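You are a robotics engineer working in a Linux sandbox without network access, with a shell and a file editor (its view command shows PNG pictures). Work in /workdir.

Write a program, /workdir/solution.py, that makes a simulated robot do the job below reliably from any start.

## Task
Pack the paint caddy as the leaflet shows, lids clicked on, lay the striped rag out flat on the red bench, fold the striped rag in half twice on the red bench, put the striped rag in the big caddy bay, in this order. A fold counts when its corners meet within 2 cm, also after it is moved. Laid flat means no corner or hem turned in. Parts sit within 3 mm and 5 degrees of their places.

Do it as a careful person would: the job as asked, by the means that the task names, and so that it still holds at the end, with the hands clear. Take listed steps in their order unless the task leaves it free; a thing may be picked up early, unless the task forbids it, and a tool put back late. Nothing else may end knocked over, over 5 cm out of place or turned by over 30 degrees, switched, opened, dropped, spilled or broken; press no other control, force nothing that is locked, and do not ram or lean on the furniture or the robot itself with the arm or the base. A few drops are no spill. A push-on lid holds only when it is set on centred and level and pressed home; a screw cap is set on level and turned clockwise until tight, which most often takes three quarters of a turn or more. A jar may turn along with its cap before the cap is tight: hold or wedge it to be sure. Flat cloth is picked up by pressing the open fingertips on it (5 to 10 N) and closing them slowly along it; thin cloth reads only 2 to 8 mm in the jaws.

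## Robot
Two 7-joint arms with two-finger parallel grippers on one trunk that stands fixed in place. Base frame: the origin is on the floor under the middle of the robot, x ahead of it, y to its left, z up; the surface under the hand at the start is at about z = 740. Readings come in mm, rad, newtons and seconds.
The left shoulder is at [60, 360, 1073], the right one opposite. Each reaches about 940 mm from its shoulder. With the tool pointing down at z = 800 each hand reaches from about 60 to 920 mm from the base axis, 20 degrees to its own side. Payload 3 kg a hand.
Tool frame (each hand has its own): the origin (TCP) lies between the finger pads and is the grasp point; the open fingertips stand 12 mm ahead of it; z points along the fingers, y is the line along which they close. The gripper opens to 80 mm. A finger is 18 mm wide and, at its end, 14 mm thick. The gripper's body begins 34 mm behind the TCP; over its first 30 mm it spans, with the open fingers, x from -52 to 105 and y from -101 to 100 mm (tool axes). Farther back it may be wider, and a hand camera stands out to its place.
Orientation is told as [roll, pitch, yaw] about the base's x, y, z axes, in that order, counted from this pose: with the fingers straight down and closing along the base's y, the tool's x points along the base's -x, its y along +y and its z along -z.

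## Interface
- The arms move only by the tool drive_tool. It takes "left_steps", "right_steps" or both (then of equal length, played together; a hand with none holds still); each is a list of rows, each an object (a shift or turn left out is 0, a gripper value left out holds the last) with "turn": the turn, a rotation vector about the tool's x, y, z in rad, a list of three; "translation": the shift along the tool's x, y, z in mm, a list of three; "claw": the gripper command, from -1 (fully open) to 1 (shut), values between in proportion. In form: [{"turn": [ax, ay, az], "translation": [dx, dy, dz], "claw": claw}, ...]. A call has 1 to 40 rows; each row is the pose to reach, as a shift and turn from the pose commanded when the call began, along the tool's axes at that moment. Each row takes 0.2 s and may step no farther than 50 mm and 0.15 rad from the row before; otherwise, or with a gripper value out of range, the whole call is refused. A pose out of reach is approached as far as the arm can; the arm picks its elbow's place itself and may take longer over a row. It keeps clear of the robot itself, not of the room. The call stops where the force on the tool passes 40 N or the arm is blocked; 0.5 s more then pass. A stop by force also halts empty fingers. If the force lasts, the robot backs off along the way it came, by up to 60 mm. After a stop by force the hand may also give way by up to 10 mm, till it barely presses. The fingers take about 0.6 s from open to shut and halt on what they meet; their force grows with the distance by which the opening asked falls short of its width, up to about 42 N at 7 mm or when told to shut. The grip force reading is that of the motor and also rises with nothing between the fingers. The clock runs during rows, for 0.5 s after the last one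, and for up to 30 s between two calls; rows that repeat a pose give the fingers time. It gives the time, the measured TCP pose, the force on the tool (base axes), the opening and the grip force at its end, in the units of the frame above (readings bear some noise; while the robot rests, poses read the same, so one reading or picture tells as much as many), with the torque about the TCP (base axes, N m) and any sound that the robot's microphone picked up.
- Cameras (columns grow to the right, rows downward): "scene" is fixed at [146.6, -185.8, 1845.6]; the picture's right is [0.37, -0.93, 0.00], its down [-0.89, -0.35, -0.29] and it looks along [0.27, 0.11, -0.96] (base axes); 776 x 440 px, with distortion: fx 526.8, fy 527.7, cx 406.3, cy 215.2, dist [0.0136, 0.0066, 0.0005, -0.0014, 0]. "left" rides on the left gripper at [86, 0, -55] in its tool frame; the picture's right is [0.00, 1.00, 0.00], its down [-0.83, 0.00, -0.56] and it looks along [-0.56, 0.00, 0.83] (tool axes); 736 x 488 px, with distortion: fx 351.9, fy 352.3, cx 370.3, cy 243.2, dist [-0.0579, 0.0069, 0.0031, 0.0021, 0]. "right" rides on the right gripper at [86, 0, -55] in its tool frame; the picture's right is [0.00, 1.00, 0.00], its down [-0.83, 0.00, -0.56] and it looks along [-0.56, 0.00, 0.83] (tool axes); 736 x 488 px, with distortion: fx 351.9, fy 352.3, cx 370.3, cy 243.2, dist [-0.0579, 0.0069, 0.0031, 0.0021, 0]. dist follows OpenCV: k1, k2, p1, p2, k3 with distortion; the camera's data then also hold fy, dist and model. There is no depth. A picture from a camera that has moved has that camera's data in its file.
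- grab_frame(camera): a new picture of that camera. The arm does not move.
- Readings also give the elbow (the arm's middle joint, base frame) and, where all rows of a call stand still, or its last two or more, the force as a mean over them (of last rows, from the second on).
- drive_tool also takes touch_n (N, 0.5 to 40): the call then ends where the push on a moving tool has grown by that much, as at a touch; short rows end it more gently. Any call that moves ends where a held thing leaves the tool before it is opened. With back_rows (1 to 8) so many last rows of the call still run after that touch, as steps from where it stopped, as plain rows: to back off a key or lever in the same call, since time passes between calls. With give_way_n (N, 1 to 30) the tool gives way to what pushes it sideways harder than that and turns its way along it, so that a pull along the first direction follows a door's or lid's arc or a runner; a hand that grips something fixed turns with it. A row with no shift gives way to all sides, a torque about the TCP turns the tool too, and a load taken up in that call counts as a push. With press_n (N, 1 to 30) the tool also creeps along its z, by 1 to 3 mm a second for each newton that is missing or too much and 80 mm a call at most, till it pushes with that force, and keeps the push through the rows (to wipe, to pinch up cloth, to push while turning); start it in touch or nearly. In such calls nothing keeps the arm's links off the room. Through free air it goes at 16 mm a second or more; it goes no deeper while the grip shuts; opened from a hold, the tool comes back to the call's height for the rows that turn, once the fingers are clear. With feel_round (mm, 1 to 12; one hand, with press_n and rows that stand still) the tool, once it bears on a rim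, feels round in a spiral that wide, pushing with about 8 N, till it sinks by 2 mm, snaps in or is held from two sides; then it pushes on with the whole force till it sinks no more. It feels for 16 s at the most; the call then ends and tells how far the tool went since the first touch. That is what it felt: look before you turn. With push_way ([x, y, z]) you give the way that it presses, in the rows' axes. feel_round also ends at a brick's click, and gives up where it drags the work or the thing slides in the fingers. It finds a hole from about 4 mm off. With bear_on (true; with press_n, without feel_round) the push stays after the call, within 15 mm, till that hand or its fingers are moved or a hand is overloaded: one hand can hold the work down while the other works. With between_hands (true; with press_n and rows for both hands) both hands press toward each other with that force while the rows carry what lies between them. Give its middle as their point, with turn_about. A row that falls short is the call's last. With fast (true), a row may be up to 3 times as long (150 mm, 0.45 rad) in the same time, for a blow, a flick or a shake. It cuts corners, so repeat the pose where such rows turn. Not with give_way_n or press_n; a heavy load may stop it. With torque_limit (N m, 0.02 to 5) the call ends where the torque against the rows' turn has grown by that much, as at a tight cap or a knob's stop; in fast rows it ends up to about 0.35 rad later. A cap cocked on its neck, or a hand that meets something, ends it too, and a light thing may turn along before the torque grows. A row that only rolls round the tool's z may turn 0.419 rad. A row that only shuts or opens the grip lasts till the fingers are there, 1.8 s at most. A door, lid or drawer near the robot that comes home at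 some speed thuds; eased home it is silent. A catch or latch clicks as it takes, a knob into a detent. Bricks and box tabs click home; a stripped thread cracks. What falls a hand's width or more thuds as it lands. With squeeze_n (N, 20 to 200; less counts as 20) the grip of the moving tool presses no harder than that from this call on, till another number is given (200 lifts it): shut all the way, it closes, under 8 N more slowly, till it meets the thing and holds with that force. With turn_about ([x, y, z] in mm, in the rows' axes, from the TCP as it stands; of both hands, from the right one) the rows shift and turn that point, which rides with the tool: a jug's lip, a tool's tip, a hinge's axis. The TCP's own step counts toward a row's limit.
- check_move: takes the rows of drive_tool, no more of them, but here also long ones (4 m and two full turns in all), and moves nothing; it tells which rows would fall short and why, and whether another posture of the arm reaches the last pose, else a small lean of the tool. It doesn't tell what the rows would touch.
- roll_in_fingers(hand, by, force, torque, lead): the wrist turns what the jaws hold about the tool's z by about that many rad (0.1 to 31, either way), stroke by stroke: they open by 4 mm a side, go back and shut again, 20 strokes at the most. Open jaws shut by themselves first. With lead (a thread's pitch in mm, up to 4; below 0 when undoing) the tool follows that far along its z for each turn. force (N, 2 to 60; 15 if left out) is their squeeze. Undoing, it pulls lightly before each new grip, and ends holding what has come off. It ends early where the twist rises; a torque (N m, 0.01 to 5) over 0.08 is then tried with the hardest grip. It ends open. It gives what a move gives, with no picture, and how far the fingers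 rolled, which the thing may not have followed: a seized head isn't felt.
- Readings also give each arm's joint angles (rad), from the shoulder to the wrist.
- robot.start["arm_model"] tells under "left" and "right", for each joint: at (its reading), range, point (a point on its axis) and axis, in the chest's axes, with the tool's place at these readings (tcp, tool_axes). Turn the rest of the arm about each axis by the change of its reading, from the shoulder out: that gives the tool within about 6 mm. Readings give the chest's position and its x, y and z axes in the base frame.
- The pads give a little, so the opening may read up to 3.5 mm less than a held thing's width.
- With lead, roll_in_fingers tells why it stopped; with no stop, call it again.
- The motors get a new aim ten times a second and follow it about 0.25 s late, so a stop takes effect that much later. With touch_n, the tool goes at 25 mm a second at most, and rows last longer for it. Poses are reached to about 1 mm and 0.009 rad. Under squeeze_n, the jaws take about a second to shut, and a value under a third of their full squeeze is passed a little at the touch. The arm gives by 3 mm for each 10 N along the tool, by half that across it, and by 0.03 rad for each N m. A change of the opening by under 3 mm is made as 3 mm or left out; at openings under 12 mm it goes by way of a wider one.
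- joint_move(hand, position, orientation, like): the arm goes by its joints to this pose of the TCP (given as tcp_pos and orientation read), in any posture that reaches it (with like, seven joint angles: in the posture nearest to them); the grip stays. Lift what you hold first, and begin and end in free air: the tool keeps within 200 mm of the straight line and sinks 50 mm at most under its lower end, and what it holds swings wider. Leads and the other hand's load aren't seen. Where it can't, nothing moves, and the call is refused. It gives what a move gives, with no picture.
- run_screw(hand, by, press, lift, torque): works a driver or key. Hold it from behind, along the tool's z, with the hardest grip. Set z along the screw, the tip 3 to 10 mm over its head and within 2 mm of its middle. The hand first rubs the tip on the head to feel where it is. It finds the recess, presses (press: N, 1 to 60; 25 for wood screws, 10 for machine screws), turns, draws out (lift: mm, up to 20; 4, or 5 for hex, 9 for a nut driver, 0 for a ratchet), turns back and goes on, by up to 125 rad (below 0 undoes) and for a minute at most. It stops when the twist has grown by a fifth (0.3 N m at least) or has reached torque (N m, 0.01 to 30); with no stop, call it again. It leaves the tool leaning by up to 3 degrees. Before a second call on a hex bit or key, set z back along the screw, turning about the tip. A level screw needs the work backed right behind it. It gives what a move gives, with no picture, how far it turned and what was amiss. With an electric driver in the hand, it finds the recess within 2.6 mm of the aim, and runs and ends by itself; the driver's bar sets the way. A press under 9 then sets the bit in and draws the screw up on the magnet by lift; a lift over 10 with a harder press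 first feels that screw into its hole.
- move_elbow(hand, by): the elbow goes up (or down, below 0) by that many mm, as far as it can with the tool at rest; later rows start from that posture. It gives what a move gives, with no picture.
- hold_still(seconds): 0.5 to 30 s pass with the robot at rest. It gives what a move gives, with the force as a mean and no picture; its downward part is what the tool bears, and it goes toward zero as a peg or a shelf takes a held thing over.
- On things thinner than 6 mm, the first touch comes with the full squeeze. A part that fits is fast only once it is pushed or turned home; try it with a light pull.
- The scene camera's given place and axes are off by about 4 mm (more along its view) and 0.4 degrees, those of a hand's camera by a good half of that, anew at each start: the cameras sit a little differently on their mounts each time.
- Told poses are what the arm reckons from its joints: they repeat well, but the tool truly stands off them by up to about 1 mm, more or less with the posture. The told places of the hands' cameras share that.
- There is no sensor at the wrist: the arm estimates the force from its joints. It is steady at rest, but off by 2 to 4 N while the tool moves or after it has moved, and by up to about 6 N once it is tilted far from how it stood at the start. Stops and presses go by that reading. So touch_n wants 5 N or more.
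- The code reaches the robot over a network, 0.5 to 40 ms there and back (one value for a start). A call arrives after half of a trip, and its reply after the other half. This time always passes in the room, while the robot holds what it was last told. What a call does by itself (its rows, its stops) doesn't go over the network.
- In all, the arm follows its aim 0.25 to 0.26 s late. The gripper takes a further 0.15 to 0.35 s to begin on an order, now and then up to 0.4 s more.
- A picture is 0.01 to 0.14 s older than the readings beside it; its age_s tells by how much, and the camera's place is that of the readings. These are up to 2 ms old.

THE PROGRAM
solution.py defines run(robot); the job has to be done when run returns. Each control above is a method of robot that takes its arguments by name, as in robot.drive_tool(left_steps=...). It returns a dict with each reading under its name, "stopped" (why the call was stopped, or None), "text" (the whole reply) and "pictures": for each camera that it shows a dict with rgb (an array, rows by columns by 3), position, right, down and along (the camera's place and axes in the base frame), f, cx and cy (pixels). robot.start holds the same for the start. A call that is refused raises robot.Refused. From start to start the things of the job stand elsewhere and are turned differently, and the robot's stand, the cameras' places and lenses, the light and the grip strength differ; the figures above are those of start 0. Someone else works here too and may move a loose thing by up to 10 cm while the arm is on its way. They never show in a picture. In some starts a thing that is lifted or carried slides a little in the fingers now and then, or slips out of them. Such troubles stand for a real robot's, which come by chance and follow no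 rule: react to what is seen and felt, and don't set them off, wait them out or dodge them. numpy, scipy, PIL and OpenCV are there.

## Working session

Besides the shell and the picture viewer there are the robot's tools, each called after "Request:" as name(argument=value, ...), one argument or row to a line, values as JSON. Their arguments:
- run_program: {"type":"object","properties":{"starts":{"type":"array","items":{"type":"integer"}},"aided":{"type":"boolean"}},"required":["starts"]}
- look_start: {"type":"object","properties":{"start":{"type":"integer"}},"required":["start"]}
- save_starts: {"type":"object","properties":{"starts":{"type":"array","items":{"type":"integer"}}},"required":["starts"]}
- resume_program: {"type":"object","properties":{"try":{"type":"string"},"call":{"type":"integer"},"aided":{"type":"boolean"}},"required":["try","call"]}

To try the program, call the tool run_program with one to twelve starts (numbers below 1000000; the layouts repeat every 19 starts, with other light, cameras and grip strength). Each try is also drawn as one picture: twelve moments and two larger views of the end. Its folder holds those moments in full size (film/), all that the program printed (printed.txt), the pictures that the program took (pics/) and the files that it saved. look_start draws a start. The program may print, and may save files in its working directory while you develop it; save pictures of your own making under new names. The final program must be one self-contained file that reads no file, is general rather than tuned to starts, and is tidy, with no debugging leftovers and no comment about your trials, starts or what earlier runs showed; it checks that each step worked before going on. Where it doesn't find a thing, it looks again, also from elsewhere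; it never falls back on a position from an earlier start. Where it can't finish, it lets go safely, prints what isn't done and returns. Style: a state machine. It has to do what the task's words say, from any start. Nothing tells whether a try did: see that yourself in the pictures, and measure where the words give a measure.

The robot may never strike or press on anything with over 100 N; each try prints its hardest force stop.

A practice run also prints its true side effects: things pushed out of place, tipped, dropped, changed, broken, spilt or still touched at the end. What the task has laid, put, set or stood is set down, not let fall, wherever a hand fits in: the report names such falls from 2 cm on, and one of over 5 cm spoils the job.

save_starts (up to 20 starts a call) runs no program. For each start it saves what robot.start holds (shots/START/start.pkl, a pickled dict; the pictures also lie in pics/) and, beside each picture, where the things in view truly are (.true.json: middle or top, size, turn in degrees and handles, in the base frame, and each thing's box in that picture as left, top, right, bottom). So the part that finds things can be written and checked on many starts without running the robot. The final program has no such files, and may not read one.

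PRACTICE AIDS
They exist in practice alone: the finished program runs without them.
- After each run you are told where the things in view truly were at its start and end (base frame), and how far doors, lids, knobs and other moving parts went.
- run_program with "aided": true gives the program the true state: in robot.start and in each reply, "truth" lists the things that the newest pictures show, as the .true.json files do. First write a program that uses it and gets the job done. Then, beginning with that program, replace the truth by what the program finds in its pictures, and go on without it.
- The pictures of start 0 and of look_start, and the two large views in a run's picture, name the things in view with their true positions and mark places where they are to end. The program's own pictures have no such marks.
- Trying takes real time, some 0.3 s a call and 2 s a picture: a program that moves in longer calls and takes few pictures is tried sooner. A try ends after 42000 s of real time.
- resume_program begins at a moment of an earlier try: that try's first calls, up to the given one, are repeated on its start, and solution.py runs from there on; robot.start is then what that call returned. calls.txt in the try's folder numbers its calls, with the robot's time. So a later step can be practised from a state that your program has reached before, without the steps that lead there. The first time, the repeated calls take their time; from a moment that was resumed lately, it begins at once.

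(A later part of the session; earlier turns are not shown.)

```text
 1043 s: HANG_RAG
 1072 s: SPAN_RAG
 1103 s: READ_RAG
 1123 s: SPREAD_RAG
 1163 s: READ_RAG
 1172 s: SMOOTH_RAG
 1202 s: READ_RAG
 1222 s: SPREAD_RAG
 1260 s: READ_RAG
 1268 s: SMOOTH_RAG
 1297 s: READ_RAG
 1317 s: SPREAD_RAG
 1355 s: READ_RAG
 1360 s: SMOOTH_RAG
 1388 s: READ_RAG
 1405 s: SPREAD_RAG
 1442 s: READ_RAG
 1451 s: SMOOTH_RAG
 1480 s: READ_RAG
 1487 s: HANG_RAG
 1519 s: SPAN_RAG
 1548 s: READ_RAG
 1567 s: SPREAD_RAG
 1604 s: READ_RAG
 1625 s: SPREAD_RAG
 1661 s: READ_RAG
 1667 s: SMOOTH_RAG
 1695 s: READ_RAG
 1700 s: FOLD_ONCE
 1747 s: READ_RAG
 1756 s: HANG_RAG
 1794 s: HANG_RAG
Setback: the rag is not in the left hand
Not done: the rag is not laid out flat; the rag is not folded once; the rag is not folded twice, corner on corner; the rag is not neatly in the big bay.

start 301: the program ran to its end; ended at 1463 s after 781 calls; force stops 1, the hardest at 40 N; side effects: none; picture: runs/068_start301/film.png
truly, at the start (base frame, mm): green sample pot middle [728.0, 128.0, 771.0], turned 36.0 degrees; blue sample pot middle [487.0, 106.0, 771.0], turned -89.0 degrees; yellow sample pot middle [514.0, 263.0, 771.0], turned -94.0 degrees; orange sample pot middle [611.0, 190.0, 771.0], turned 124.0 degrees; sash brush middle [615.0, -186.0, 748.0], turned -84.0 degrees; green pot lid middle [428.0, 211.0, 747.0], turned -63.0 degrees; blue pot lid middle [530.0, -100.0, 747.0], turned 18.0 degrees; yellow pot lid middle [624.0, 292.0, 747.0], turned 100.0 degrees; orange pot lid middle [432.0, -90.0, 747.0], turned 167.0 degrees; striped rag middle [699.0, 21.0, 758.0], its own corners [[577.0, 34.0, 741.0], [664.0, 85.0, 741.0], [828.0, 89.0, 741.0], [697.0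, 5.0, 786.0]], 22% lying open; red bench top [720.0, -125.0, 740.0], turned -90.0 degrees; big caddy bay top [565.0, -331.0, 746.0], turned -90.0 degrees; paint caddy middle [565.0, -400.0, 758.0], turned -90.0 degrees
truly, at the end (base frame, mm): green sample pot middle [464.0, -473.0, 777.0], turned 36.0 degrees; blue sample pot middle [532.0, -474.0, 777.0], turned -88.0 degrees; yellow sample pot middle [600.0, -474.0, 777.0], turned -94.0 degrees; orange sample pot middle [668.0, -474.0, 777.0], turned 124.0 degrees; sash brush middle [565.0, -537.0, 768.0], turned -91.0 degrees; green pot lid middle [464.0, -473.0, 806.0], turned -63.0 degrees; blue pot lid middle [532.0, -474.0, 806.0], turned 19.0 degrees; yellow pot lid middle [600.0, -474.0, 806.0], turned 101.0 degrees; orange pot lid middle [668.0, -474.0, 806.0], turned 167.0 degrees; striped rag middle [567.0, -332.0, 751.0], its own corners [[663.0, -275.0, 747.0], [672.0, -271.0, 756.0], [671.0, -271.0, 748.0], [660.0, -273.0, 748.0]], 26% lying open; red bench top [720.0, -125.0, 740.0], turned -90.0 degrees; big caddy bay top [565.0, -330.0, 746.0], turned -90.0 degrees; paint caddy middle [565.0, -399.0, 758.0], turned -90.0 degrees; leaflet middle [885.0, -395.0, 873.0], turned -99.0 degrees
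    0 s: SURVEY
   26 s: CHOOSE
   26 s: PICK
   38 s: SEAT_POT
   47 s: CHOOSE
   47 s: PICK
   55 s: SET_DOWN
   63 s: PICK
   71 s: SEAT_POT
   80 s: CHOOSE
   80 s: PICK
   88 s: SEAT_POT
   98 s: CHOOSE
   98 s: PICK
  106 s: SET_DOWN
  115 s: PICK
  123 s: SEAT_POT
  133 s: CHOOSE
  133 s: PICK
  139 s: FIT_LID
  149 s: CHOOSE
  149 s: PICK
  156 s: FIT_LID
  167 s: CHOOSE
  167 s: PICK
  175 s: FIT_LID
  186 s: CHOOSE
  186 s: PICK
  193 s: SET_DOWN
  202 s: PICK
  210 s: FIT_LID
  221 s: CHOOSE
  221 s: PICK
  228 s: LAY_BRUSH
  236 s: TRIM_BRUSH
  245 s: CHOOSE
  245 s: CHECK_CADDY
  247 s: READ_RAG
  253 s: HANG_RAG
  284 s: SPAN_RAG
  314 s: READ_RAG
  336 s: SPREAD_RAG
  374 s: READ_RAG
  378 s: SMOOTH_RAG
  405 s: READ_RAG
  410 s: FOLD_ONCE
  454 s: READ_RAG
  462 s: FOLD_TWICE
  503 s: READ_RAG
  513 s: UNCURL_RAG
  530 s: READ_RAG
  537 s: STOW_RAG
  537 s: TURN_RAG
  548 s: READ_RAG
  551 s: STOW_RAG
  553 s: UNCURL_RAG
  570 s: READ_RAG
  572 s: STOW_RAG
  576 s: HANG_RAG
  600 s: SPAN_RAG
  625 s: READ_RAG
  641 s: SPREAD_RAG
  680 s: READ_RAG
  683 s: SMOOTH_RAG
  712 s: READ_RAG
  717 s: FOLD_ONCE
  764 s: READ_RAG
  772 s: FOLD_TWICE
  811 s: READ_RAG
  821 s: UNCURL_RAG
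  838 s: READ_RAG
  845 s: STOW_RAG
  845 s: TURN_RAG
  857 s: READ_RAG
  860 s: STOW_RAG
  863 s: HANG_RAG
  895 s: HANG_RAG
  933 s: HANG_RAG
  969 s: SPAN_RAG
  993 s: READ_RAG
 1007 s: SPREAD_RAG
 1045 s: READ_RAG
 1055 s: HANG_RAG
 1090 s: SPAN_RAG
 1113 s: READ_RAG
 1128 s: SPREAD_RAG
 1164 s: READ_RAG
 1169 s: SMOOTH_RAG
 1198 s: READ_RAG
 1202 s: FOLD_ONCE
 1248 s: READ_RAG
 1256 s: FOLD_TWICE
 1294 s: READ_RAG
 1298 s: UNCURL_RAG
 1315 s: READ_RAG
 1317 s: STOW_RAG
 1317 s: TURN_RAG
 1328 s: READ_RAG
 1331 s: STOW_RAG
 1333 s: UNCURL_RAG
 1350 s: READ_RAG
 1352 s: STOW_RAG
 1385 s: CHECK_BAY
 1390 s: UNCURL_RAG
 1406 s: CHECK_BAY
 1410 s: UNCURL_RAG
 1427 s: CHECK_BAY
 1429 s: CENTRE_RAG
 1437 s: CHECK_BAY
 1441 s: UNCURL_RAG
 1457 s: CHECK_BAY
Done: the caddy is packed, and the rag lies folded in its big bay.

start 302: the program ran to its end; ended at 1887 s after 918 calls; force stops 0; side effects: none; picture: runs/068_start302/film.png
truly, at the start (base frame, mm): green sample pot middle [748.0, 242.0, 771.0], turned 158.0 degrees; blue sample pot middle [475.0, 402.0, 771.0], turned 145.0 degrees; yellow sample pot middle [527.0, 277.0, 771.0], turned 54.0 degrees; orange sample pot middle [660.0, 217.0, 771.0], turned 18.0 degrees; sash brush middle [602.0, -63.0, 748.0], turned -92.0 degrees; green pot lid middle [400.0, 292.0, 747.0], turned -88.0 degrees; blue pot lid middle [457.0, 79.0, 747.0], turned 70.0 degrees; yellow pot lid middle [645.0, 404.0, 747.0], turned 23.0 degrees; orange pot lid middle [478.0, 188.0, 747.0], turned 1.0 degrees; striped rag middle [679.0, 84.0, 759.0], its own corners [[565.0, 83.0, 741.0], [657.0, 145.0, 743.0], [843.0, 122.0, 741.0], [709.0, -20.0, 741.0]], 26% lying open; red bench top [720.0, -25.0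, 740.0], turned -90.0 degrees; big caddy bay top [565.0, -231.0, 746.0], turned -90.0 degrees; paint caddy middle [565.0, -300.0, 758.0], turned -90.0 degrees; leaflet middle [867.0, -251.0, 873.0], turned -87.0 degrees
truly, at the end (base frame, mm): blue sample pot middle [531.0, -373.0, 777.0], turned 146.0 degrees; yellow sample pot middle [600.0, -374.0, 777.0], turned 53.0 degrees; orange sample pot middle [668.0, -374.0, 777.0], turned 18.0 degrees; sash brush middle [565.0, -438.0, 768.0], turned -89.0 degrees; green pot lid middle [464.0, -374.0, 806.0], turned -88.0 degrees; blue pot lid middle [531.0, -373.0, 806.0], turned 71.0 degrees; yellow pot lid middle [600.0, -374.0, 806.0], turned 23.0 degrees; orange pot lid middle [668.0, -374.0, 806.0], turned 1.0 degrees; striped rag middle [527.0, 246.0, 743.0], its own corners [[420.0, 387.0, 741.0], [695.0, 311.0, 746.0], [682.0, 302.0, 758.0], [407.0, 370.0, 756.0]], 51% lying open; red bench top [720.0, -25.0, 740.0], turned -90.0 degrees; big caddy bay top [565.0, -231.0, 746.0], turned -90.0 degrees; paint caddy middle [565.0, -300.0, 758.0], turned -90.0 degrees; leaflet middle [867.0, -251.0, 873.0], turned -87.0 degrees
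    0 s: SURVEY
   28 s: CHOOSE
   28 s: PICK
   44 s: SEAT_POT
   54 s: CHOOSE
   54 s: PICK
   64 s: SET_DOWN
   72 s: PICK
   82 s: SEAT_POT
   90 s: CHOOSE
   90 s: PICK
   98 s: SET_DOWN
  108 s: PICK
  116 s: SEAT_POT
  125 s: CHOOSE
  125 s: PICK
  134 s: SET_DOWN
  143 s: PICK
  151 s: SEAT_POT
  160 s: CHOOSE
  160 s: PICK
  167 s: FIT_LID
  178 s: CHOOSE
  178 s: PICK
  186 s: FIT_LID
  198 s: CHOOSE
  198 s: PICK
  205 s: SET_DOWN
  213 s: PICK
  221 s: FIT_LID
  232 s: CHOOSE
  232 s: PICK
  240 s: SET_DOWN
  248 s: PICK
  256 s: FIT_LID
  266 s: CHOOSE
  266 s: PICK
  272 s: LAY_BRUSH
  279 s: TRIM_BRUSH
  289 s: CHOOSE
  289 s: CHECK_CADDY
  290 s: READ_RAG
  295 s: HANG_RAG
  321 s: SPAN_RAG
  352 s: READ_RAG
  372 s: SPREAD_RAG
  406 s: READ_RAG
  410 s: SMOOTH_RAG
  439 s: READ_RAG
  441 s: FOLD_ONCE
  485 s: READ_RAG
  494 s: HANG_RAG
  530 s: HANG_RAG
  568 s: HANG_RAG
Setback: the rag is not in the left hand
  582 s: RECOVER
  590 s: READ_RAG
  602 s: HANG_RAG
  628 s: SPAN_RAG
  658 s: READ_RAG
  675 s: SPREAD_RAG
  715 s: READ_RAG
  731 s: SPREAD_RAG
  771 s: READ_RAG
  774 s: SMOOTH_RAG
  803 s: READ_RAG
  816 s: SPREAD_RAG
  854 s: READ_RAG
  858 s: SMOOTH_RAG
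  887 s: READ_RAG
  902 s: SPREAD_RAG
  940 s: READ_RAG
  944 s: SMOOTH_RAG
  972 s: READ_RAG
  974 s: HANG_RAG
 1001 s: SPAN_RAG
 1030 s: READ_RAG
 1045 s: SPREAD_RAG
 1084 s: READ_RAG
 1107 s: SPREAD_RAG
 1143 s: READ_RAG
 1147 s: SMOOTH_RAG
 1174 s: READ_RAG
 1177 s: FOLD_ONCE
 1221 s: READ_RAG
 1229 s: FOLD_TWICE
 1269 s: READ_RAG
 1272 s: UNCURL_RAG
 1289 s: READ_RAG
 1291 s: STOW_RAG
 1291 s: TURN_RAG
 1302 s: READ_RAG
 1306 s: STOW_RAG
 1308 s: UNCURL_RAG
 1325 s: READ_RAG
 1327 s: STOW_RAG
 1330 s: HANG_RAG
 1363 s: HANG_RAG
 1396 s: SPAN_RAG
 1426 s: READ_RAG
 1430 s: HANG_RAG
 1460 s: SPAN_RAG
 1488 s: READ_RAG
 1503 s: SPREAD_RAG
 1538 s: READ_RAG
 1555 s: SPREAD_RAG
Setback: a hand fell short of its aim
 1576 s: RECOVER
 1584 s: READ_RAG
 1604 s: SPREAD_RAG
 1644 s: READ_RAG
 1660 s: SPREAD_RAG
 1697 s: READ_RAG
 1701 s: HANG_RAG
 1735 s: SPAN_RAG
 1758 s: READ_RAG
 1773 s: SPREAD_RAG
 1810 s: READ_RAG
 1819 s: SMOOTH_RAG
 1846 s: READ_RAG
 1853 s: FOLD_ONCE
Setback: a hand fell short of its aim
Not done: the rag is not folded once; the rag is not folded twice, corner on corner; the rag is not neatly in the big bay.

start 303: the program ran to its end; ended at 979 s after 535 calls; force stops 1, the hardest at 40 N; side effects: none; picture: runs/068_start303/film.png
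truly, at the start (base frame, mm): green sample pot middle [717.0, 268.0, 771.0], turned -178.0 degrees; blue sample pot middle [455.0, 239.0, 771.0], turned -104.0 degrees; yellow sample pot middle [545.0, 361.0, 771.0], turned 13.0 degrees; orange sample pot middle [616.0, 250.0, 771.0], turned 42.0 degrees; sash brush middle [475.0, -72.0, 748.0], turned 98.0 degrees; green pot lid middle [362.0, 312.0, 747.0], turned -120.0 degrees; blue pot lid middle [414.0, 14.0, 747.0], turned -178.0 degrees; yellow pot lid middle [354.0, 456.0, 747.0], turned 116.0 degrees; orange pot lid middle [359.0, 151.0, 747.0], turned 138.0 degrees; striped rag middle [632.0, 85.0, 763.0], its own corners [[515.0, 104.0, 741.0], [597.0, 143.0, 741.0], [760.0, 134.0, 741.0], [642.0, 3.0, 741.0]], 21% lying open; red bench top [620.0, -25.0, 740.0], turned -90.0 degrees; big caddy bay top [465.0, -231.0, 746.0], turned -90.0 degrees; leaflet middle [808.0, -256.0, 873.0], turned -97.0 degrees; paint caddy middle [465.0, -300.0, 758.0], turned -90.0 degrees
truly, at the end (base frame, mm): blue sample pot middle [431.0, -376.0, 777.0], turned -103.0 degrees; yellow sample pot middle [500.0, -376.0, 777.0], turned 12.0 degrees; orange sample pot middle [568.0, -376.0, 777.0], turned 42.0 degrees; sash brush middle [465.0, -442.0, 768.0], turned -90.0 degrees; green pot lid middle [363.0, -378.0, 806.0], turned -121.0 degrees; blue pot lid middle [431.0, -376.0, 806.0], turned -178.0 degrees; yellow pot lid middle [500.0, -376.0, 806.0], turned 116.0 degrees; orange pot lid middle [568.0, -376.0, 806.0], turned 138.0 degrees; striped rag middle [464.0, -238.0, 750.0], its own corners [[557.0, -165.0, 752.0], [562.0, -163.0, 752.0], [563.0, -164.0, 753.0], [561.0, -167.0, 750.0]], 26% lying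 open; red bench top [620.0, -25.0, 740.0], turned -90.0 degrees; big caddy bay top [464.0, -234.0, 746.0], turned -90.0 degrees; paint caddy middle [464.0, -303.0, 758.0], turned -90.0 degrees; leaflet middle [808.0, -256.0, 873.0], turned -97.0 degrees
    0 s: SURVEY
   26 s: CHOOSE
   26 s: PICK
   35 s: SET_DOWN
   44 s: PICK
   51 s: SEAT_POT
   61 s: CHOOSE
   61 s: PICK
   68 s: SEAT_POT
   78 s: CHOOSE
   78 s: PICK
   86 s: SET_DOWN
   93 s: PICK
  101 s: SEAT_POT
  111 s: CHOOSE
  111 s: PICK
  118 s: SET_DOWN
  125 s: PICK
  133 s: SEAT_POT
  142 s: CHOOSE
  142 s: PICK
  149 s: SET_DOWN
  156 s: PICK
  164 s: FIT_LID
  172 s: CHOOSE
  172 s: PICK
  178 s: FIT_LID
  186 s: CHOOSE
  186 s: PICK
  193 s: FIT_LID
  205 s: CHOOSE
  205 s: PICK
  211 s: SET_DOWN
  220 s: PICK
  227 s: FIT_LID
  238 s: CHOOSE
  238 s: PICK
  247 s: LAY_BRUSH
  258 s: TRIM_BRUSH
  260 s: CHOOSE
  260 s: CHECK_CADDY
  261 s: READ_RAG
  267 s: HANG_RAG
Setback: the rag is not in the left hand
  279 s: RECOVER
  283 s: READ_RAG
  294 s: HANG_RAG
Setback: the move was stopped (stopped in row 4 (left hand): the held thing left the tool; the commanded pose is now the measured one)
  313 s: RECOVER
  316 s: READ_RAG
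  325 s: HANG_RAG
  354 s: SPAN_RAG
  379 s: READ_RAG
  396 s: SPREAD_RAG
  434 s: READ_RAG
  438 s: SMOOTH_RAG
  465 s: READ_RAG
  480 s: SPREAD_RAG
  514 s: READ_RAG
  517 s: SMOOTH_RAG
  544 s: READ_RAG
  547 s: FOLD_ONCE
  590 s: READ_RAG
  599 s: HANG_RAG
  635 s: HANG_RAG
  668 s: HANG_RAG
  698 s: SPAN_RAG
  726 s: READ_RAG
  744 s: SPREAD_RAG
  782 s: READ_RAG
  786 s: SMOOTH_RAG
  813 s: READ_RAG
  816 s: FOLD_ONCE
  860 s: READ_RAG
  864 s: FOLD_TWICE
  904 s: READ_RAG
  907 s: UNCURL_RAG
  924 s: READ_RAG
  927 s: STOW_RAG
  927 s: TURN_RAG
  938 s: READ_RAG
  941 s: STOW_RAG
  973 s: CHECK_BAY
Done: the caddy is packed, and the rag lies folded in its big bay.

start 304: the program ran to its end; ended at 1875 s after 887 calls; force stops 1, the hardest at 40 N; side effects: none; picture: runs/068_start304/film.png
truly, at the start (base frame, mm): green sample pot middle [530.0, 365.0, 771.0], turned 177.0 degrees; blue sample pot middle [410.0, 213.0, 771.0], turned 136.0 degrees; yellow sample pot middle [537.0, 227.0, 771.0], turned -88.0 degrees; orange sample pot middle [442.0, 364.0, 771.0], turned -26.0 degrees; sash brush middle [500.0, -127.0, 748.0], turned 77.0 degrees; green pot lid middle [286.0, 137.0, 747.0], turned -69.0 degrees; blue pot lid middle [383.0, -31.0, 747.0], turned -178.0 degrees; yellow pot lid middle [326.0, 266.0, 747.0], turned -95.0 degrees; orange pot lid middle [244.0, -14.0, 747.0], turned 51.0 degrees; striped rag middle [531.0, 46.0, 756.0], its own corners [[411.0, 56.0, 741.0], [493.0, 109.0, 742.0], [686.0, 87.0, 741.0], [578.0, -31.0, 777.0]], 23% lying open; red bench top [570.0, -75.0, 740.0], turned -90.0 degrees; big caddy bay top [415.0, -281.0, 746.0], turned -90.0 degrees; leaflet middle [774.0, -325.0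, 873.0], turned -88.0 degrees; paint caddy middle [415.0, -350.0, 758.0], turned -90.0 degrees
truly, at the end (base frame, mm): blue sample pot middle [380.0, -423.0, 777.0], turned 137.0 degrees; yellow sample pot middle [449.0, -424.0, 777.0], turned -88.0 degrees; orange sample pot middle [517.0, -423.0, 777.0], turned -26.0 degrees; sash brush middle [417.0, -488.0, 768.0], turned -90.0 degrees; green pot lid middle [313.0, -424.0, 806.0], turned -69.0 degrees; blue pot lid middle [380.0, -423.0, 806.0], turned 126.0 degrees; yellow pot lid middle [449.0, -424.0, 806.0], turned -129.0 degrees; orange pot lid middle [517.0, -423.0, 806.0], turned 51.0 degrees; striped rag middle [542.0, 227.0, 742.0], its own corners [[699.0, 436.0, 741.0], [415.0, 442.0, 741.0], [392.0, 16.0, 754.0], [682.0, 6.0, 741.0]], 99% lying open; red bench top [570.0, -75.0, 740.0], turned -90.0 degrees; big caddy bay top [415.0, -280.0, 746.0], turned -90.0 degrees; leaflet middle [774.0, -325.0, 873.0], turned -88.0 degrees; paint caddy middle [415.0, -349.0, 758.0], turned -90.0 degrees
SE
  153 s: PICK
  160 s: FIT_LID
  168 s: CHOOSE
  168 s: PICK
  174 s: FIT_LID
  183 s: CHOOSE
  183 s: PICK
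  190 s: SET_DOWN
  197 s: PICK
  205 s: FIT_LID
  214 s: CHOOSE
  214 s: PICK
  223 s: LAY_BRUSH
  233 s: TRIM_BRUSH
  235 s: CHOOSE
  235 s: CHECK_CADDY
  237 s: READ_RAG
  247 s: HANG_RAG
Setback: the rag is not in the left hand
  268 s: RECOVER
  269 s: READ_RAG
  280 s: HANG_RAG
  308 s: SPAN_RAG
  342 s: READ_RAG
  358 s: SPREAD_RAG
Setback: the rag's edge does not come taut
  372 s: RECOVER
  388 s: READ_RAG
  399 s: HANG_RAG
  428 s: SPAN_RAG
  453 s: READ_RAG
  456 s: HANG_RAG
  494 s: SPAN_RAG
  526 s: READ_RAG
  530 s: HANG_RAG
  560 s: SPAN_RAG
  589 s: READ_RAG
Setback: the rag is not in the left hand
  607 s: RECOVER
  613 s: READ_RAG
Setback: the rag is not in the left hand
  634 s: RECOVER
  640 s: READ_RAG
Setback: the move was stopped (stopped in row 11 (left hand): the force on the tool passed its limit at 40 N (the readings are from after the stop); the commanded pose is now the measured one)
  660 s: RECOVER
  664 s: READ_RAG
  685 s: SPREAD_RAG
  720 s: READ_RAG
  724 s: SMOOTH_RAG
  752 s: READ_RAG
  755 s: HANG_RAG
  781 s: SPAN_RAG
  809 s: READ_RAG
  812 s: HANG_RAG
  838 s: SPAN_RAG
  868 s: READ_RAG
  887 s: SPREAD_RAG
  926 s: READ_RAG
  930 s: SMOOTH_RAG
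  959 s: READ_RAG
  972 s: SPREAD_RAG
 1006 s: READ_RAG
 1020 s: SPREAD_RAG
 1053 s: READ_RAG
 1059 s: SMOOTH_RAG
 1086 s: READ_RAG
 1103 s: SPREAD_RAG
 1141 s: READ_RAG
 1145 s: HANG_RAG
 1172 s: SPAN_RAG
 1197 s: READ_RAG
 1213 s: SPREAD_RAG
 1248 s: READ_RAG
 1265 s: SPREAD_RAG
 1302 s: READ_RAG
 1306 s: SMOOTH_RAG
 1334 s: READ_RAG
 1348 s: SPREAD_RAG
Setback: the move was stopped (stopped in row 5 (left hand): the held thing left the tool; the commanded pose is now the measured one)
 1355 s: RECOVER
 1372 s: READ_RAG
 1382 s: HANG_RAG
 1409 s: SPAN_RAG
 1438 s: READ_RAG
 1455 s: SPREAD_RAG
Setback: a hand fell short of its aim
 1480 s: RECOVER
 1487 s: READ_RAG
 1508 s: SPREAD_RAG
 1543 s: READ_RAG
 1547 s: SMOOTH_RAG
 1574 s: READ_RAG
 1588 s: SPREAD_RAG
 1624 s: READ_RAG
 1628 s: SMOOTH_RAG
 1655 s: READ_RAG
 1669 s: SPREAD_RAG
 1704 s: READ_RAG
 1708 s: SMOOTH_RAG
 1735 s: READ_RAG
 1738 s: HANG_RAG
 1765 s: SPAN_RAG
 1790 s: READ_RAG
 1807 s: SPREAD_RAG
 1841 s: READ_RAG
 1845 s: SMOOTH_RAG
 1872 s: READ_RAG
Not done: the rag is not laid out flat; the rag is not folded once; the rag is not folded twice, corner on corner; the rag is not neatly in the big bay.

start 305: the program ran to its end; ended at 634 s after 404 calls; force stops 0; side effects: none; picture: runs/068_start305/film.png
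truly, at the start (base frame, mm): green sample pot middle [632.0, 400.0, 771.0], turned -92.0 degrees; blue sample pot middle [524.0, 255.0, 771.0], turned -157.0 degrees; yellow sample pot middle [427.0, 444.0, 771.0], turned 98.0 degrees; orange sample pot middle [537.0, 433.0, 771.0], turned 160.0 degrees; sash brush middle [528.0, -28.0, 748.0], turned -82.0 degrees; green pot lid middle [312.0, 297.0, 747.0], turned -93.0 degrees; blue pot lid middle [353.0, 16.0, 747.0], turned 166.0 degrees; yellow pot lid middle [422.0, 313.0, 747.0], turned 36.0 degrees; orange pot lid middle [395.0, 158.0, 747.0], turned 141.0 degrees; striped rag middle [640.0, 79.0, 759.0], its own corners [[523.0, 75.0, 741.0], [598.0, 146.0, 741.0], [760.0, 135.0, 741.0], [674.0, -33.0, 741.0]], 25% lying open; red bench top [620.0, -25.0, 740.0], turned -90.0 degrees; leaflet middle [794.0, -333.0, 873.0], turned -100.0 degrees; paint caddy middle [465.0, -300.0, 758.0], turned -90.0 degrees
truly, at the end (base frame, mm): blue sample pot middle [431.0, -374.0, 777.0], turned -157.0 degrees; yellow sample pot middle [500.0, -374.0, 777.0], turned 102.0 degrees; orange sample pot middle [568.0, -374.0, 777.0], turned 160.0 degrees; sash brush middle [465.0, -438.0, 768.0], turned -91.0 degrees; blue pot lid middle [431.0, -374.0, 806.0], turned 165.0 degrees; yellow pot lid middle [500.0, -374.0, 806.0], turned 33.0 degrees; orange pot lid middle [568.0, -374.0, 806.0], turned 140.0 degrees; striped rag middle [465.0, -233.0, 750.0], its own corners [[564.0, -159.0, 756.0], [559.0, -161.0, 747.0], [562.0, -162.0, 748.0], [560.0, -158.0, 755.0]], 26% lying open; red bench top [620.0, -25.0, 740.0], turned -90.0 degrees; big caddy bay top [465.0, -231.0, 746.0], turned -90.0 degrees;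 paint caddy middle [465.0, -300.0, 758.0], turned -90.0 degrees; leaflet middle [794.0, -333.0, 873.0], turned -100.0 degrees
    0 s: SURVEY
   25 s: CHOOSE
   25 s: PICK
   37 s: SET_DOWN
   46 s: PICK
   54 s: SEAT_POT
   64 s: CHOOSE
   64 s: PICK
   71 s: SEAT_POT
   81 s: CHOOSE
   81 s: PICK
   88 s: SET_DOWN
Setback: the move was stopped (stopped in row 5 (left hand): the held thing left the tool; the commanded pose is now the measured one)
   90 s: RECOVER
   91 s: SURVEY
   96 s: CHOOSE
   96 s: SEARCH
  112 s: PICK
  118 s: SET_DOWN
  126 s: PICK
  135 s: SEAT_POT
  146 s: CHOOSE
  146 s: PICK
  152 s: SET_DOWN
  160 s: PICK
  168 s: SEAT_POT
  178 s: CHOOSE
  178 s: PICK
  184 s: SET_DOWN
  192 s: PICK
  200 s: FIT_LID
  209 s: CHOOSE
  209 s: PICK
  215 s: FIT_LID
  232 s: CHOOSE
  232 s: PICK
  239 s: FIT_LID
  252 s: CHOOSE
  252 s: PICK
  258 s: SET_DOWN
  266 s: PICK
  273 s: FIT_LID
  284 s: CHOOSE
  284 s: PICK
  290 s: LAY_BRUSH
  298 s: TRIM_BRUSH
  308 s: CHOOSE
  308 s: CHECK_CADDY
  310 s: READ_RAG
  316 s: HANG_RAG
  346 s: SPAN_RAG
  374 s: READ_RAG
  390 s: SPREAD_RAG
  432 s: READ_RAG
  435 s: SMOOTH_RAG
  463 s: READ_RAG
  466 s: FOLD_ONCE
  512 s: READ_RAG
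  520 s: FOLD_TWICE
  560 s: READ_RAG
  565 s: UNCURL_RAG
  582 s: READ_RAG
  584 s: STOW_RAG
  584 s: TURN_RAG
  594 s: READ_RAG
  598 s: STOW_RAG
  629 s: CHECK_BAY
Done: the caddy is packed, and the rag lies folded in its big bay.

start 306: the program ran to its end; ended at 1984 s after 1045 calls; force stops 0; side effects: none; picture: runs/068_start306/film.png
truly, at the start (base frame, mm): green sample pot middle [553.0, 485.0, 771.0], turned -116.0 degrees; blue sample pot middle [442.0, 314.0, 771.0], turned 169.0 degrees; yellow sample pot middle [570.0, 288.0, 771.0], turned -168.0 degrees; orange sample pot middle [464.0, 459.0, 771.0], turned -19.0 degrees; sash brush middle [495.0, 10.0, 748.0], turned -112.0 degrees; green pot lid middle [351.0, 315.0, 747.0], turned 71.0 degrees; blue pot lid middle [330.0, 97.0, 747.0], turned 6.0 degrees; yellow pot lid middle [344.0, 529.0, 747.0], turned 48.0 degrees; orange pot lid middle [370.0, 209.0, 747.0], turned -10.0 degrees; striped rag middle [627.0, 158.0, 759.0], its own corners [[521.0, 162.0, 741.0], [625.0, 206.0, 741.0], [793.0, 192.0, 741.0], [614.0, 206.0, 794.0]], 23% lying open; red bench top [620.0, 25.0, 740.0], turned -90.0 degrees; big caddy bay top [465.0, -181.0, 746.0], turned -90.0 degrees; paint caddy middle [465.0, -250.0, 758.0], turned -90.0 degrees; leaflet middle [796.0, -240.0, 873.0], turned -98.0 degrees
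truly, at the end (base frame, mm): green sample pot middle [362.0, -325.0, 777.0], turned -113.0 degrees; blue sample pot middle [431.0, -324.0, 777.0], turned 168.0 degrees; yellow sample pot middle [500.0, -323.0, 777.0], turned -169.0 degrees; orange sample pot middle [568.0, -323.0, 777.0], turned -19.0 degrees; sash brush middle [465.0, -386.0, 768.0], turned -90.0 degrees; green pot lid middle [362.0, -325.0, 806.0], turned 77.0 degrees; blue pot lid middle [431.0, -324.0, 806.0], turned 6.0 degrees; yellow pot lid middle [500.0, -323.0, 806.0], turned 58.0 degrees; orange pot lid middle [568.0, -323.0, 806.0], turned -6.0 degrees; striped rag middle [452.0, 171.0, 744.0], its own corners [[401.0, 276.0, 746.0], [401.0, 270.0, 742.0], [398.0, 268.0, 744.0], [378.0, 276.0, 743.0]], 27% lying open; red bench top [620.0, 25.0, 740.0], turned -90.0 degrees; big caddy bay top [465.0, -181.0, 746.0], turned -90.0 degrees; paint caddy middle [465.0, -250.0, 758.0], turned -90.0 degrees; leaflet middle [796.0, -240.0, 873.0], turned -98.0 degrees
 PICK
  193 s: SEAT_POT
  202 s: CHOOSE
  202 s: PICK
  208 s: SET_DOWN
  217 s: PICK
  225 s: FIT_LID
  234 s: CHOOSE
  234 s: PICK
  241 s: FIT_LID
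  249 s: CHOOSE
  249 s: PICK
  257 s: FIT_LID
Setback: the move was stopped (stopped in row 4 (right hand): the held thing left the tool; the commanded pose is now the measured one)
  258 s: RECOVER
  259 s: SURVEY
  265 s: CHOOSE
  265 s: SEARCH
  283 s: PICK
  291 s: FIT_LID
  304 s: CHOOSE
  304 s: PICK
  310 s: SET_DOWN
Setback: the yellow lid did not come to rest on the bench
  315 s: RECOVER
  316 s: SET_DOWN
Setback: the yellow lid is not in the fingers
  318 s: RECOVER
  319 s: SURVEY
  325 s: CHOOSE
  325 s: SEARCH
  341 s: PICK
  349 s: FIT_LID
  360 s: CHOOSE
  360 s: PICK
  366 s: LAY_BRUSH
  374 s: TRIM_BRUSH
  383 s: CHOOSE
  383 s: CHECK_CADDY
  385 s: READ_RAG
  390 s: HANG_RAG
  422 s: SPAN_RAG
  447 s: READ_RAG
  464 s: SPREAD_RAG
  499 s: READ_RAG
  502 s: SMOOTH_RAG
  531 s: READ_RAG
  545 s: SPREAD_RAG
  580 s: READ_RAG
  584 s: SMOOTH_RAG
  612 s: READ_RAG
  615 s: FOLD_ONCE
  660 s: READ_RAG
  669 s: FOLD_TWICE
  709 s: READ_RAG
  713 s: UNCURL_RAG
  732 s: READ_RAG
  734 s: STOW_RAG
  734 s: TURN_RAG
  745 s: READ_RAG
  748 s: STOW_RAG
  752 s: HANG_RAG
  780 s: SPAN_RAG
  804 s: READ_RAG
  820 s: SPREAD_RAG
  860 s: READ_RAG
  877 s: SPREAD_RAG
  910 s: READ_RAG
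  914 s: SMOOTH_RAG
  942 s: READ_RAG
  955 s: SPREAD_RAG
  989 s: READ_RAG
  993 s: SMOOTH_RAG
 1020 s: READ_RAG
 1023 s: FOLD_ONCE
 1067 s: READ_RAG
 1075 s: FOLD_TWICE
 1117 s: READ_RAG
 1120 s: UNCURL_RAG
 1138 s: READ_RAG
 1140 s: HANG_RAG
 1171 s: SPAN_RAG
 1201 s: READ_RAG
 1225 s: SPREAD_RAG
 1264 s: READ_RAG
 1279 s: SPREAD_RAG
 1317 s: READ_RAG
 1334 s: SPREAD_RAG
 1372 s: READ_RAG
 1376 s: SMOOTH_RAG
 1405 s: READ_RAG
 1420 s: SPREAD_RAG
 1454 s: READ_RAG
 1457 s: SMOOTH_RAG
 1486 s: READ_RAG
 1488 s: FOLD_ONCE
 1534 s: READ_RAG
 1542 s: FOLD_TWICE
 1581 s: READ_RAG
 1588 s: UNCURL_RAG
 1606 s: READ_RAG
 1607 s: STOW_RAG
 1607 s: TURN_RAG
 1618 s: READ_RAG
 1621 s: STOW_RAG
 1625 s: HANG_RAG
 1655 s: HANG_RAG
 1689 s: SPAN_RAG
 1723 s: READ_RAG
 1742 s: SPREAD_RAG
Setback: a hand fell short of its aim
 1766 s: RECOVER
 1774 s: READ_RAG
 1795 s: SPREAD_RAG
 1832 s: READ_RAG
 1835 s: SMOOTH_RAG
 1863 s: READ_RAG
 1866 s: FOLD_ONCE
 1912 s: READ_RAG
 1920 s: FOLD_TWICE
 1960 s: READ_RAG
 1964 s: UNCURL_RAG
 1982 s: READ_RAG
Not done: the rag is not folded twice, corner on corner; the rag is not neatly in the big bay.
```

```bash
cd /workdir; cat parts/*.py > solution.py; grep -n '^PATIENCE' solution.py; head -40 runs/068_start299/printed.txt; ls runs/068_start299 runs/068_start299/pics | head -70; grep -c Setback runs/068_start299/printed.txt
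```

```text
811:PATIENCE = 11000.0
    0 s: SURVEY
   29 s: CHOOSE
   29 s: PICK
   39 s: SEAT_POT
   48 s: CHOOSE
   48 s: PICK
   56 s: SEAT_POT
   66 s: CHOOSE
   66 s: PICK
   72 s: SET_DOWN
   83 s: PICK
   93 s: SEAT_POT
Setback: the move was stopped (stopped in row 4 (right hand): the held thing left the tool; the commanded pose is now the measured one)
   94 s: RECOVER
   95 s: SURVEY
  101 s: CHOOSE
  101 s: SEARCH
  130 s: PICK
  141 s: SEAT_POT
  149 s: CHOOSE
  149 s: PICK
  157 s: SET_DOWN
Setback: the move was stopped (stopped in row 5 (left hand): the held thing left the tool; the commanded pose is now the measured one)
  158 s: RECOVER
  160 s: SURVEY
  164 s: CHOOSE
  164 s: SEARCH
  182 s: PICK
Setback: the green pot is not in the fingers
  189 s: RECOVER
  193 s: SURVEY
  198 s: CHOOSE
  198 s: SEARCH
  213 s: PICK
  224 s: SET_DOWN
  236 s: PICK
  242 s: SET_DOWN
  253 s: PICK
Setback: the green pot is no longer where it was
  267 s: RECOVER
runs/068_start299:
calls.txt
film
film.png
pics
printed.txt
solution.py

runs/068_start299/pics:
000_left.json
000_left.png
000_right.json
000_right.png
000_scene.json
000_scene.png
002_left.json
002_left.png
003_right.json
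003_right.png
006_left.json
006_left.png
007_right.json
007_right.png
010_right.json
010_right.png
012_right.json
012_right.png
015_right.json
015_right.png
018_left.json
018_left.png
020_left.json
020_left.png
022_left.json
022_left.png
025_right.json
025_right.png
028_right.json
028_right.png
032_right.json
032_right.png
038_right.json
038_right.png
040_right.json
040_right.png
044_right.json
044_right.png
048_right.json
048_right.png
054_right.json
054_right.png
056_left.json
056_left.png
060_left.json
060_left.png
062_right.json
062_right.png
065_left.json
065_left.png
072_right.json
072_right.png
075_right.json
075_right.png
081_left.json
081_left.png
082_right.json
082_right.png
085_left.json
085_left.png
086_right.json
75
```

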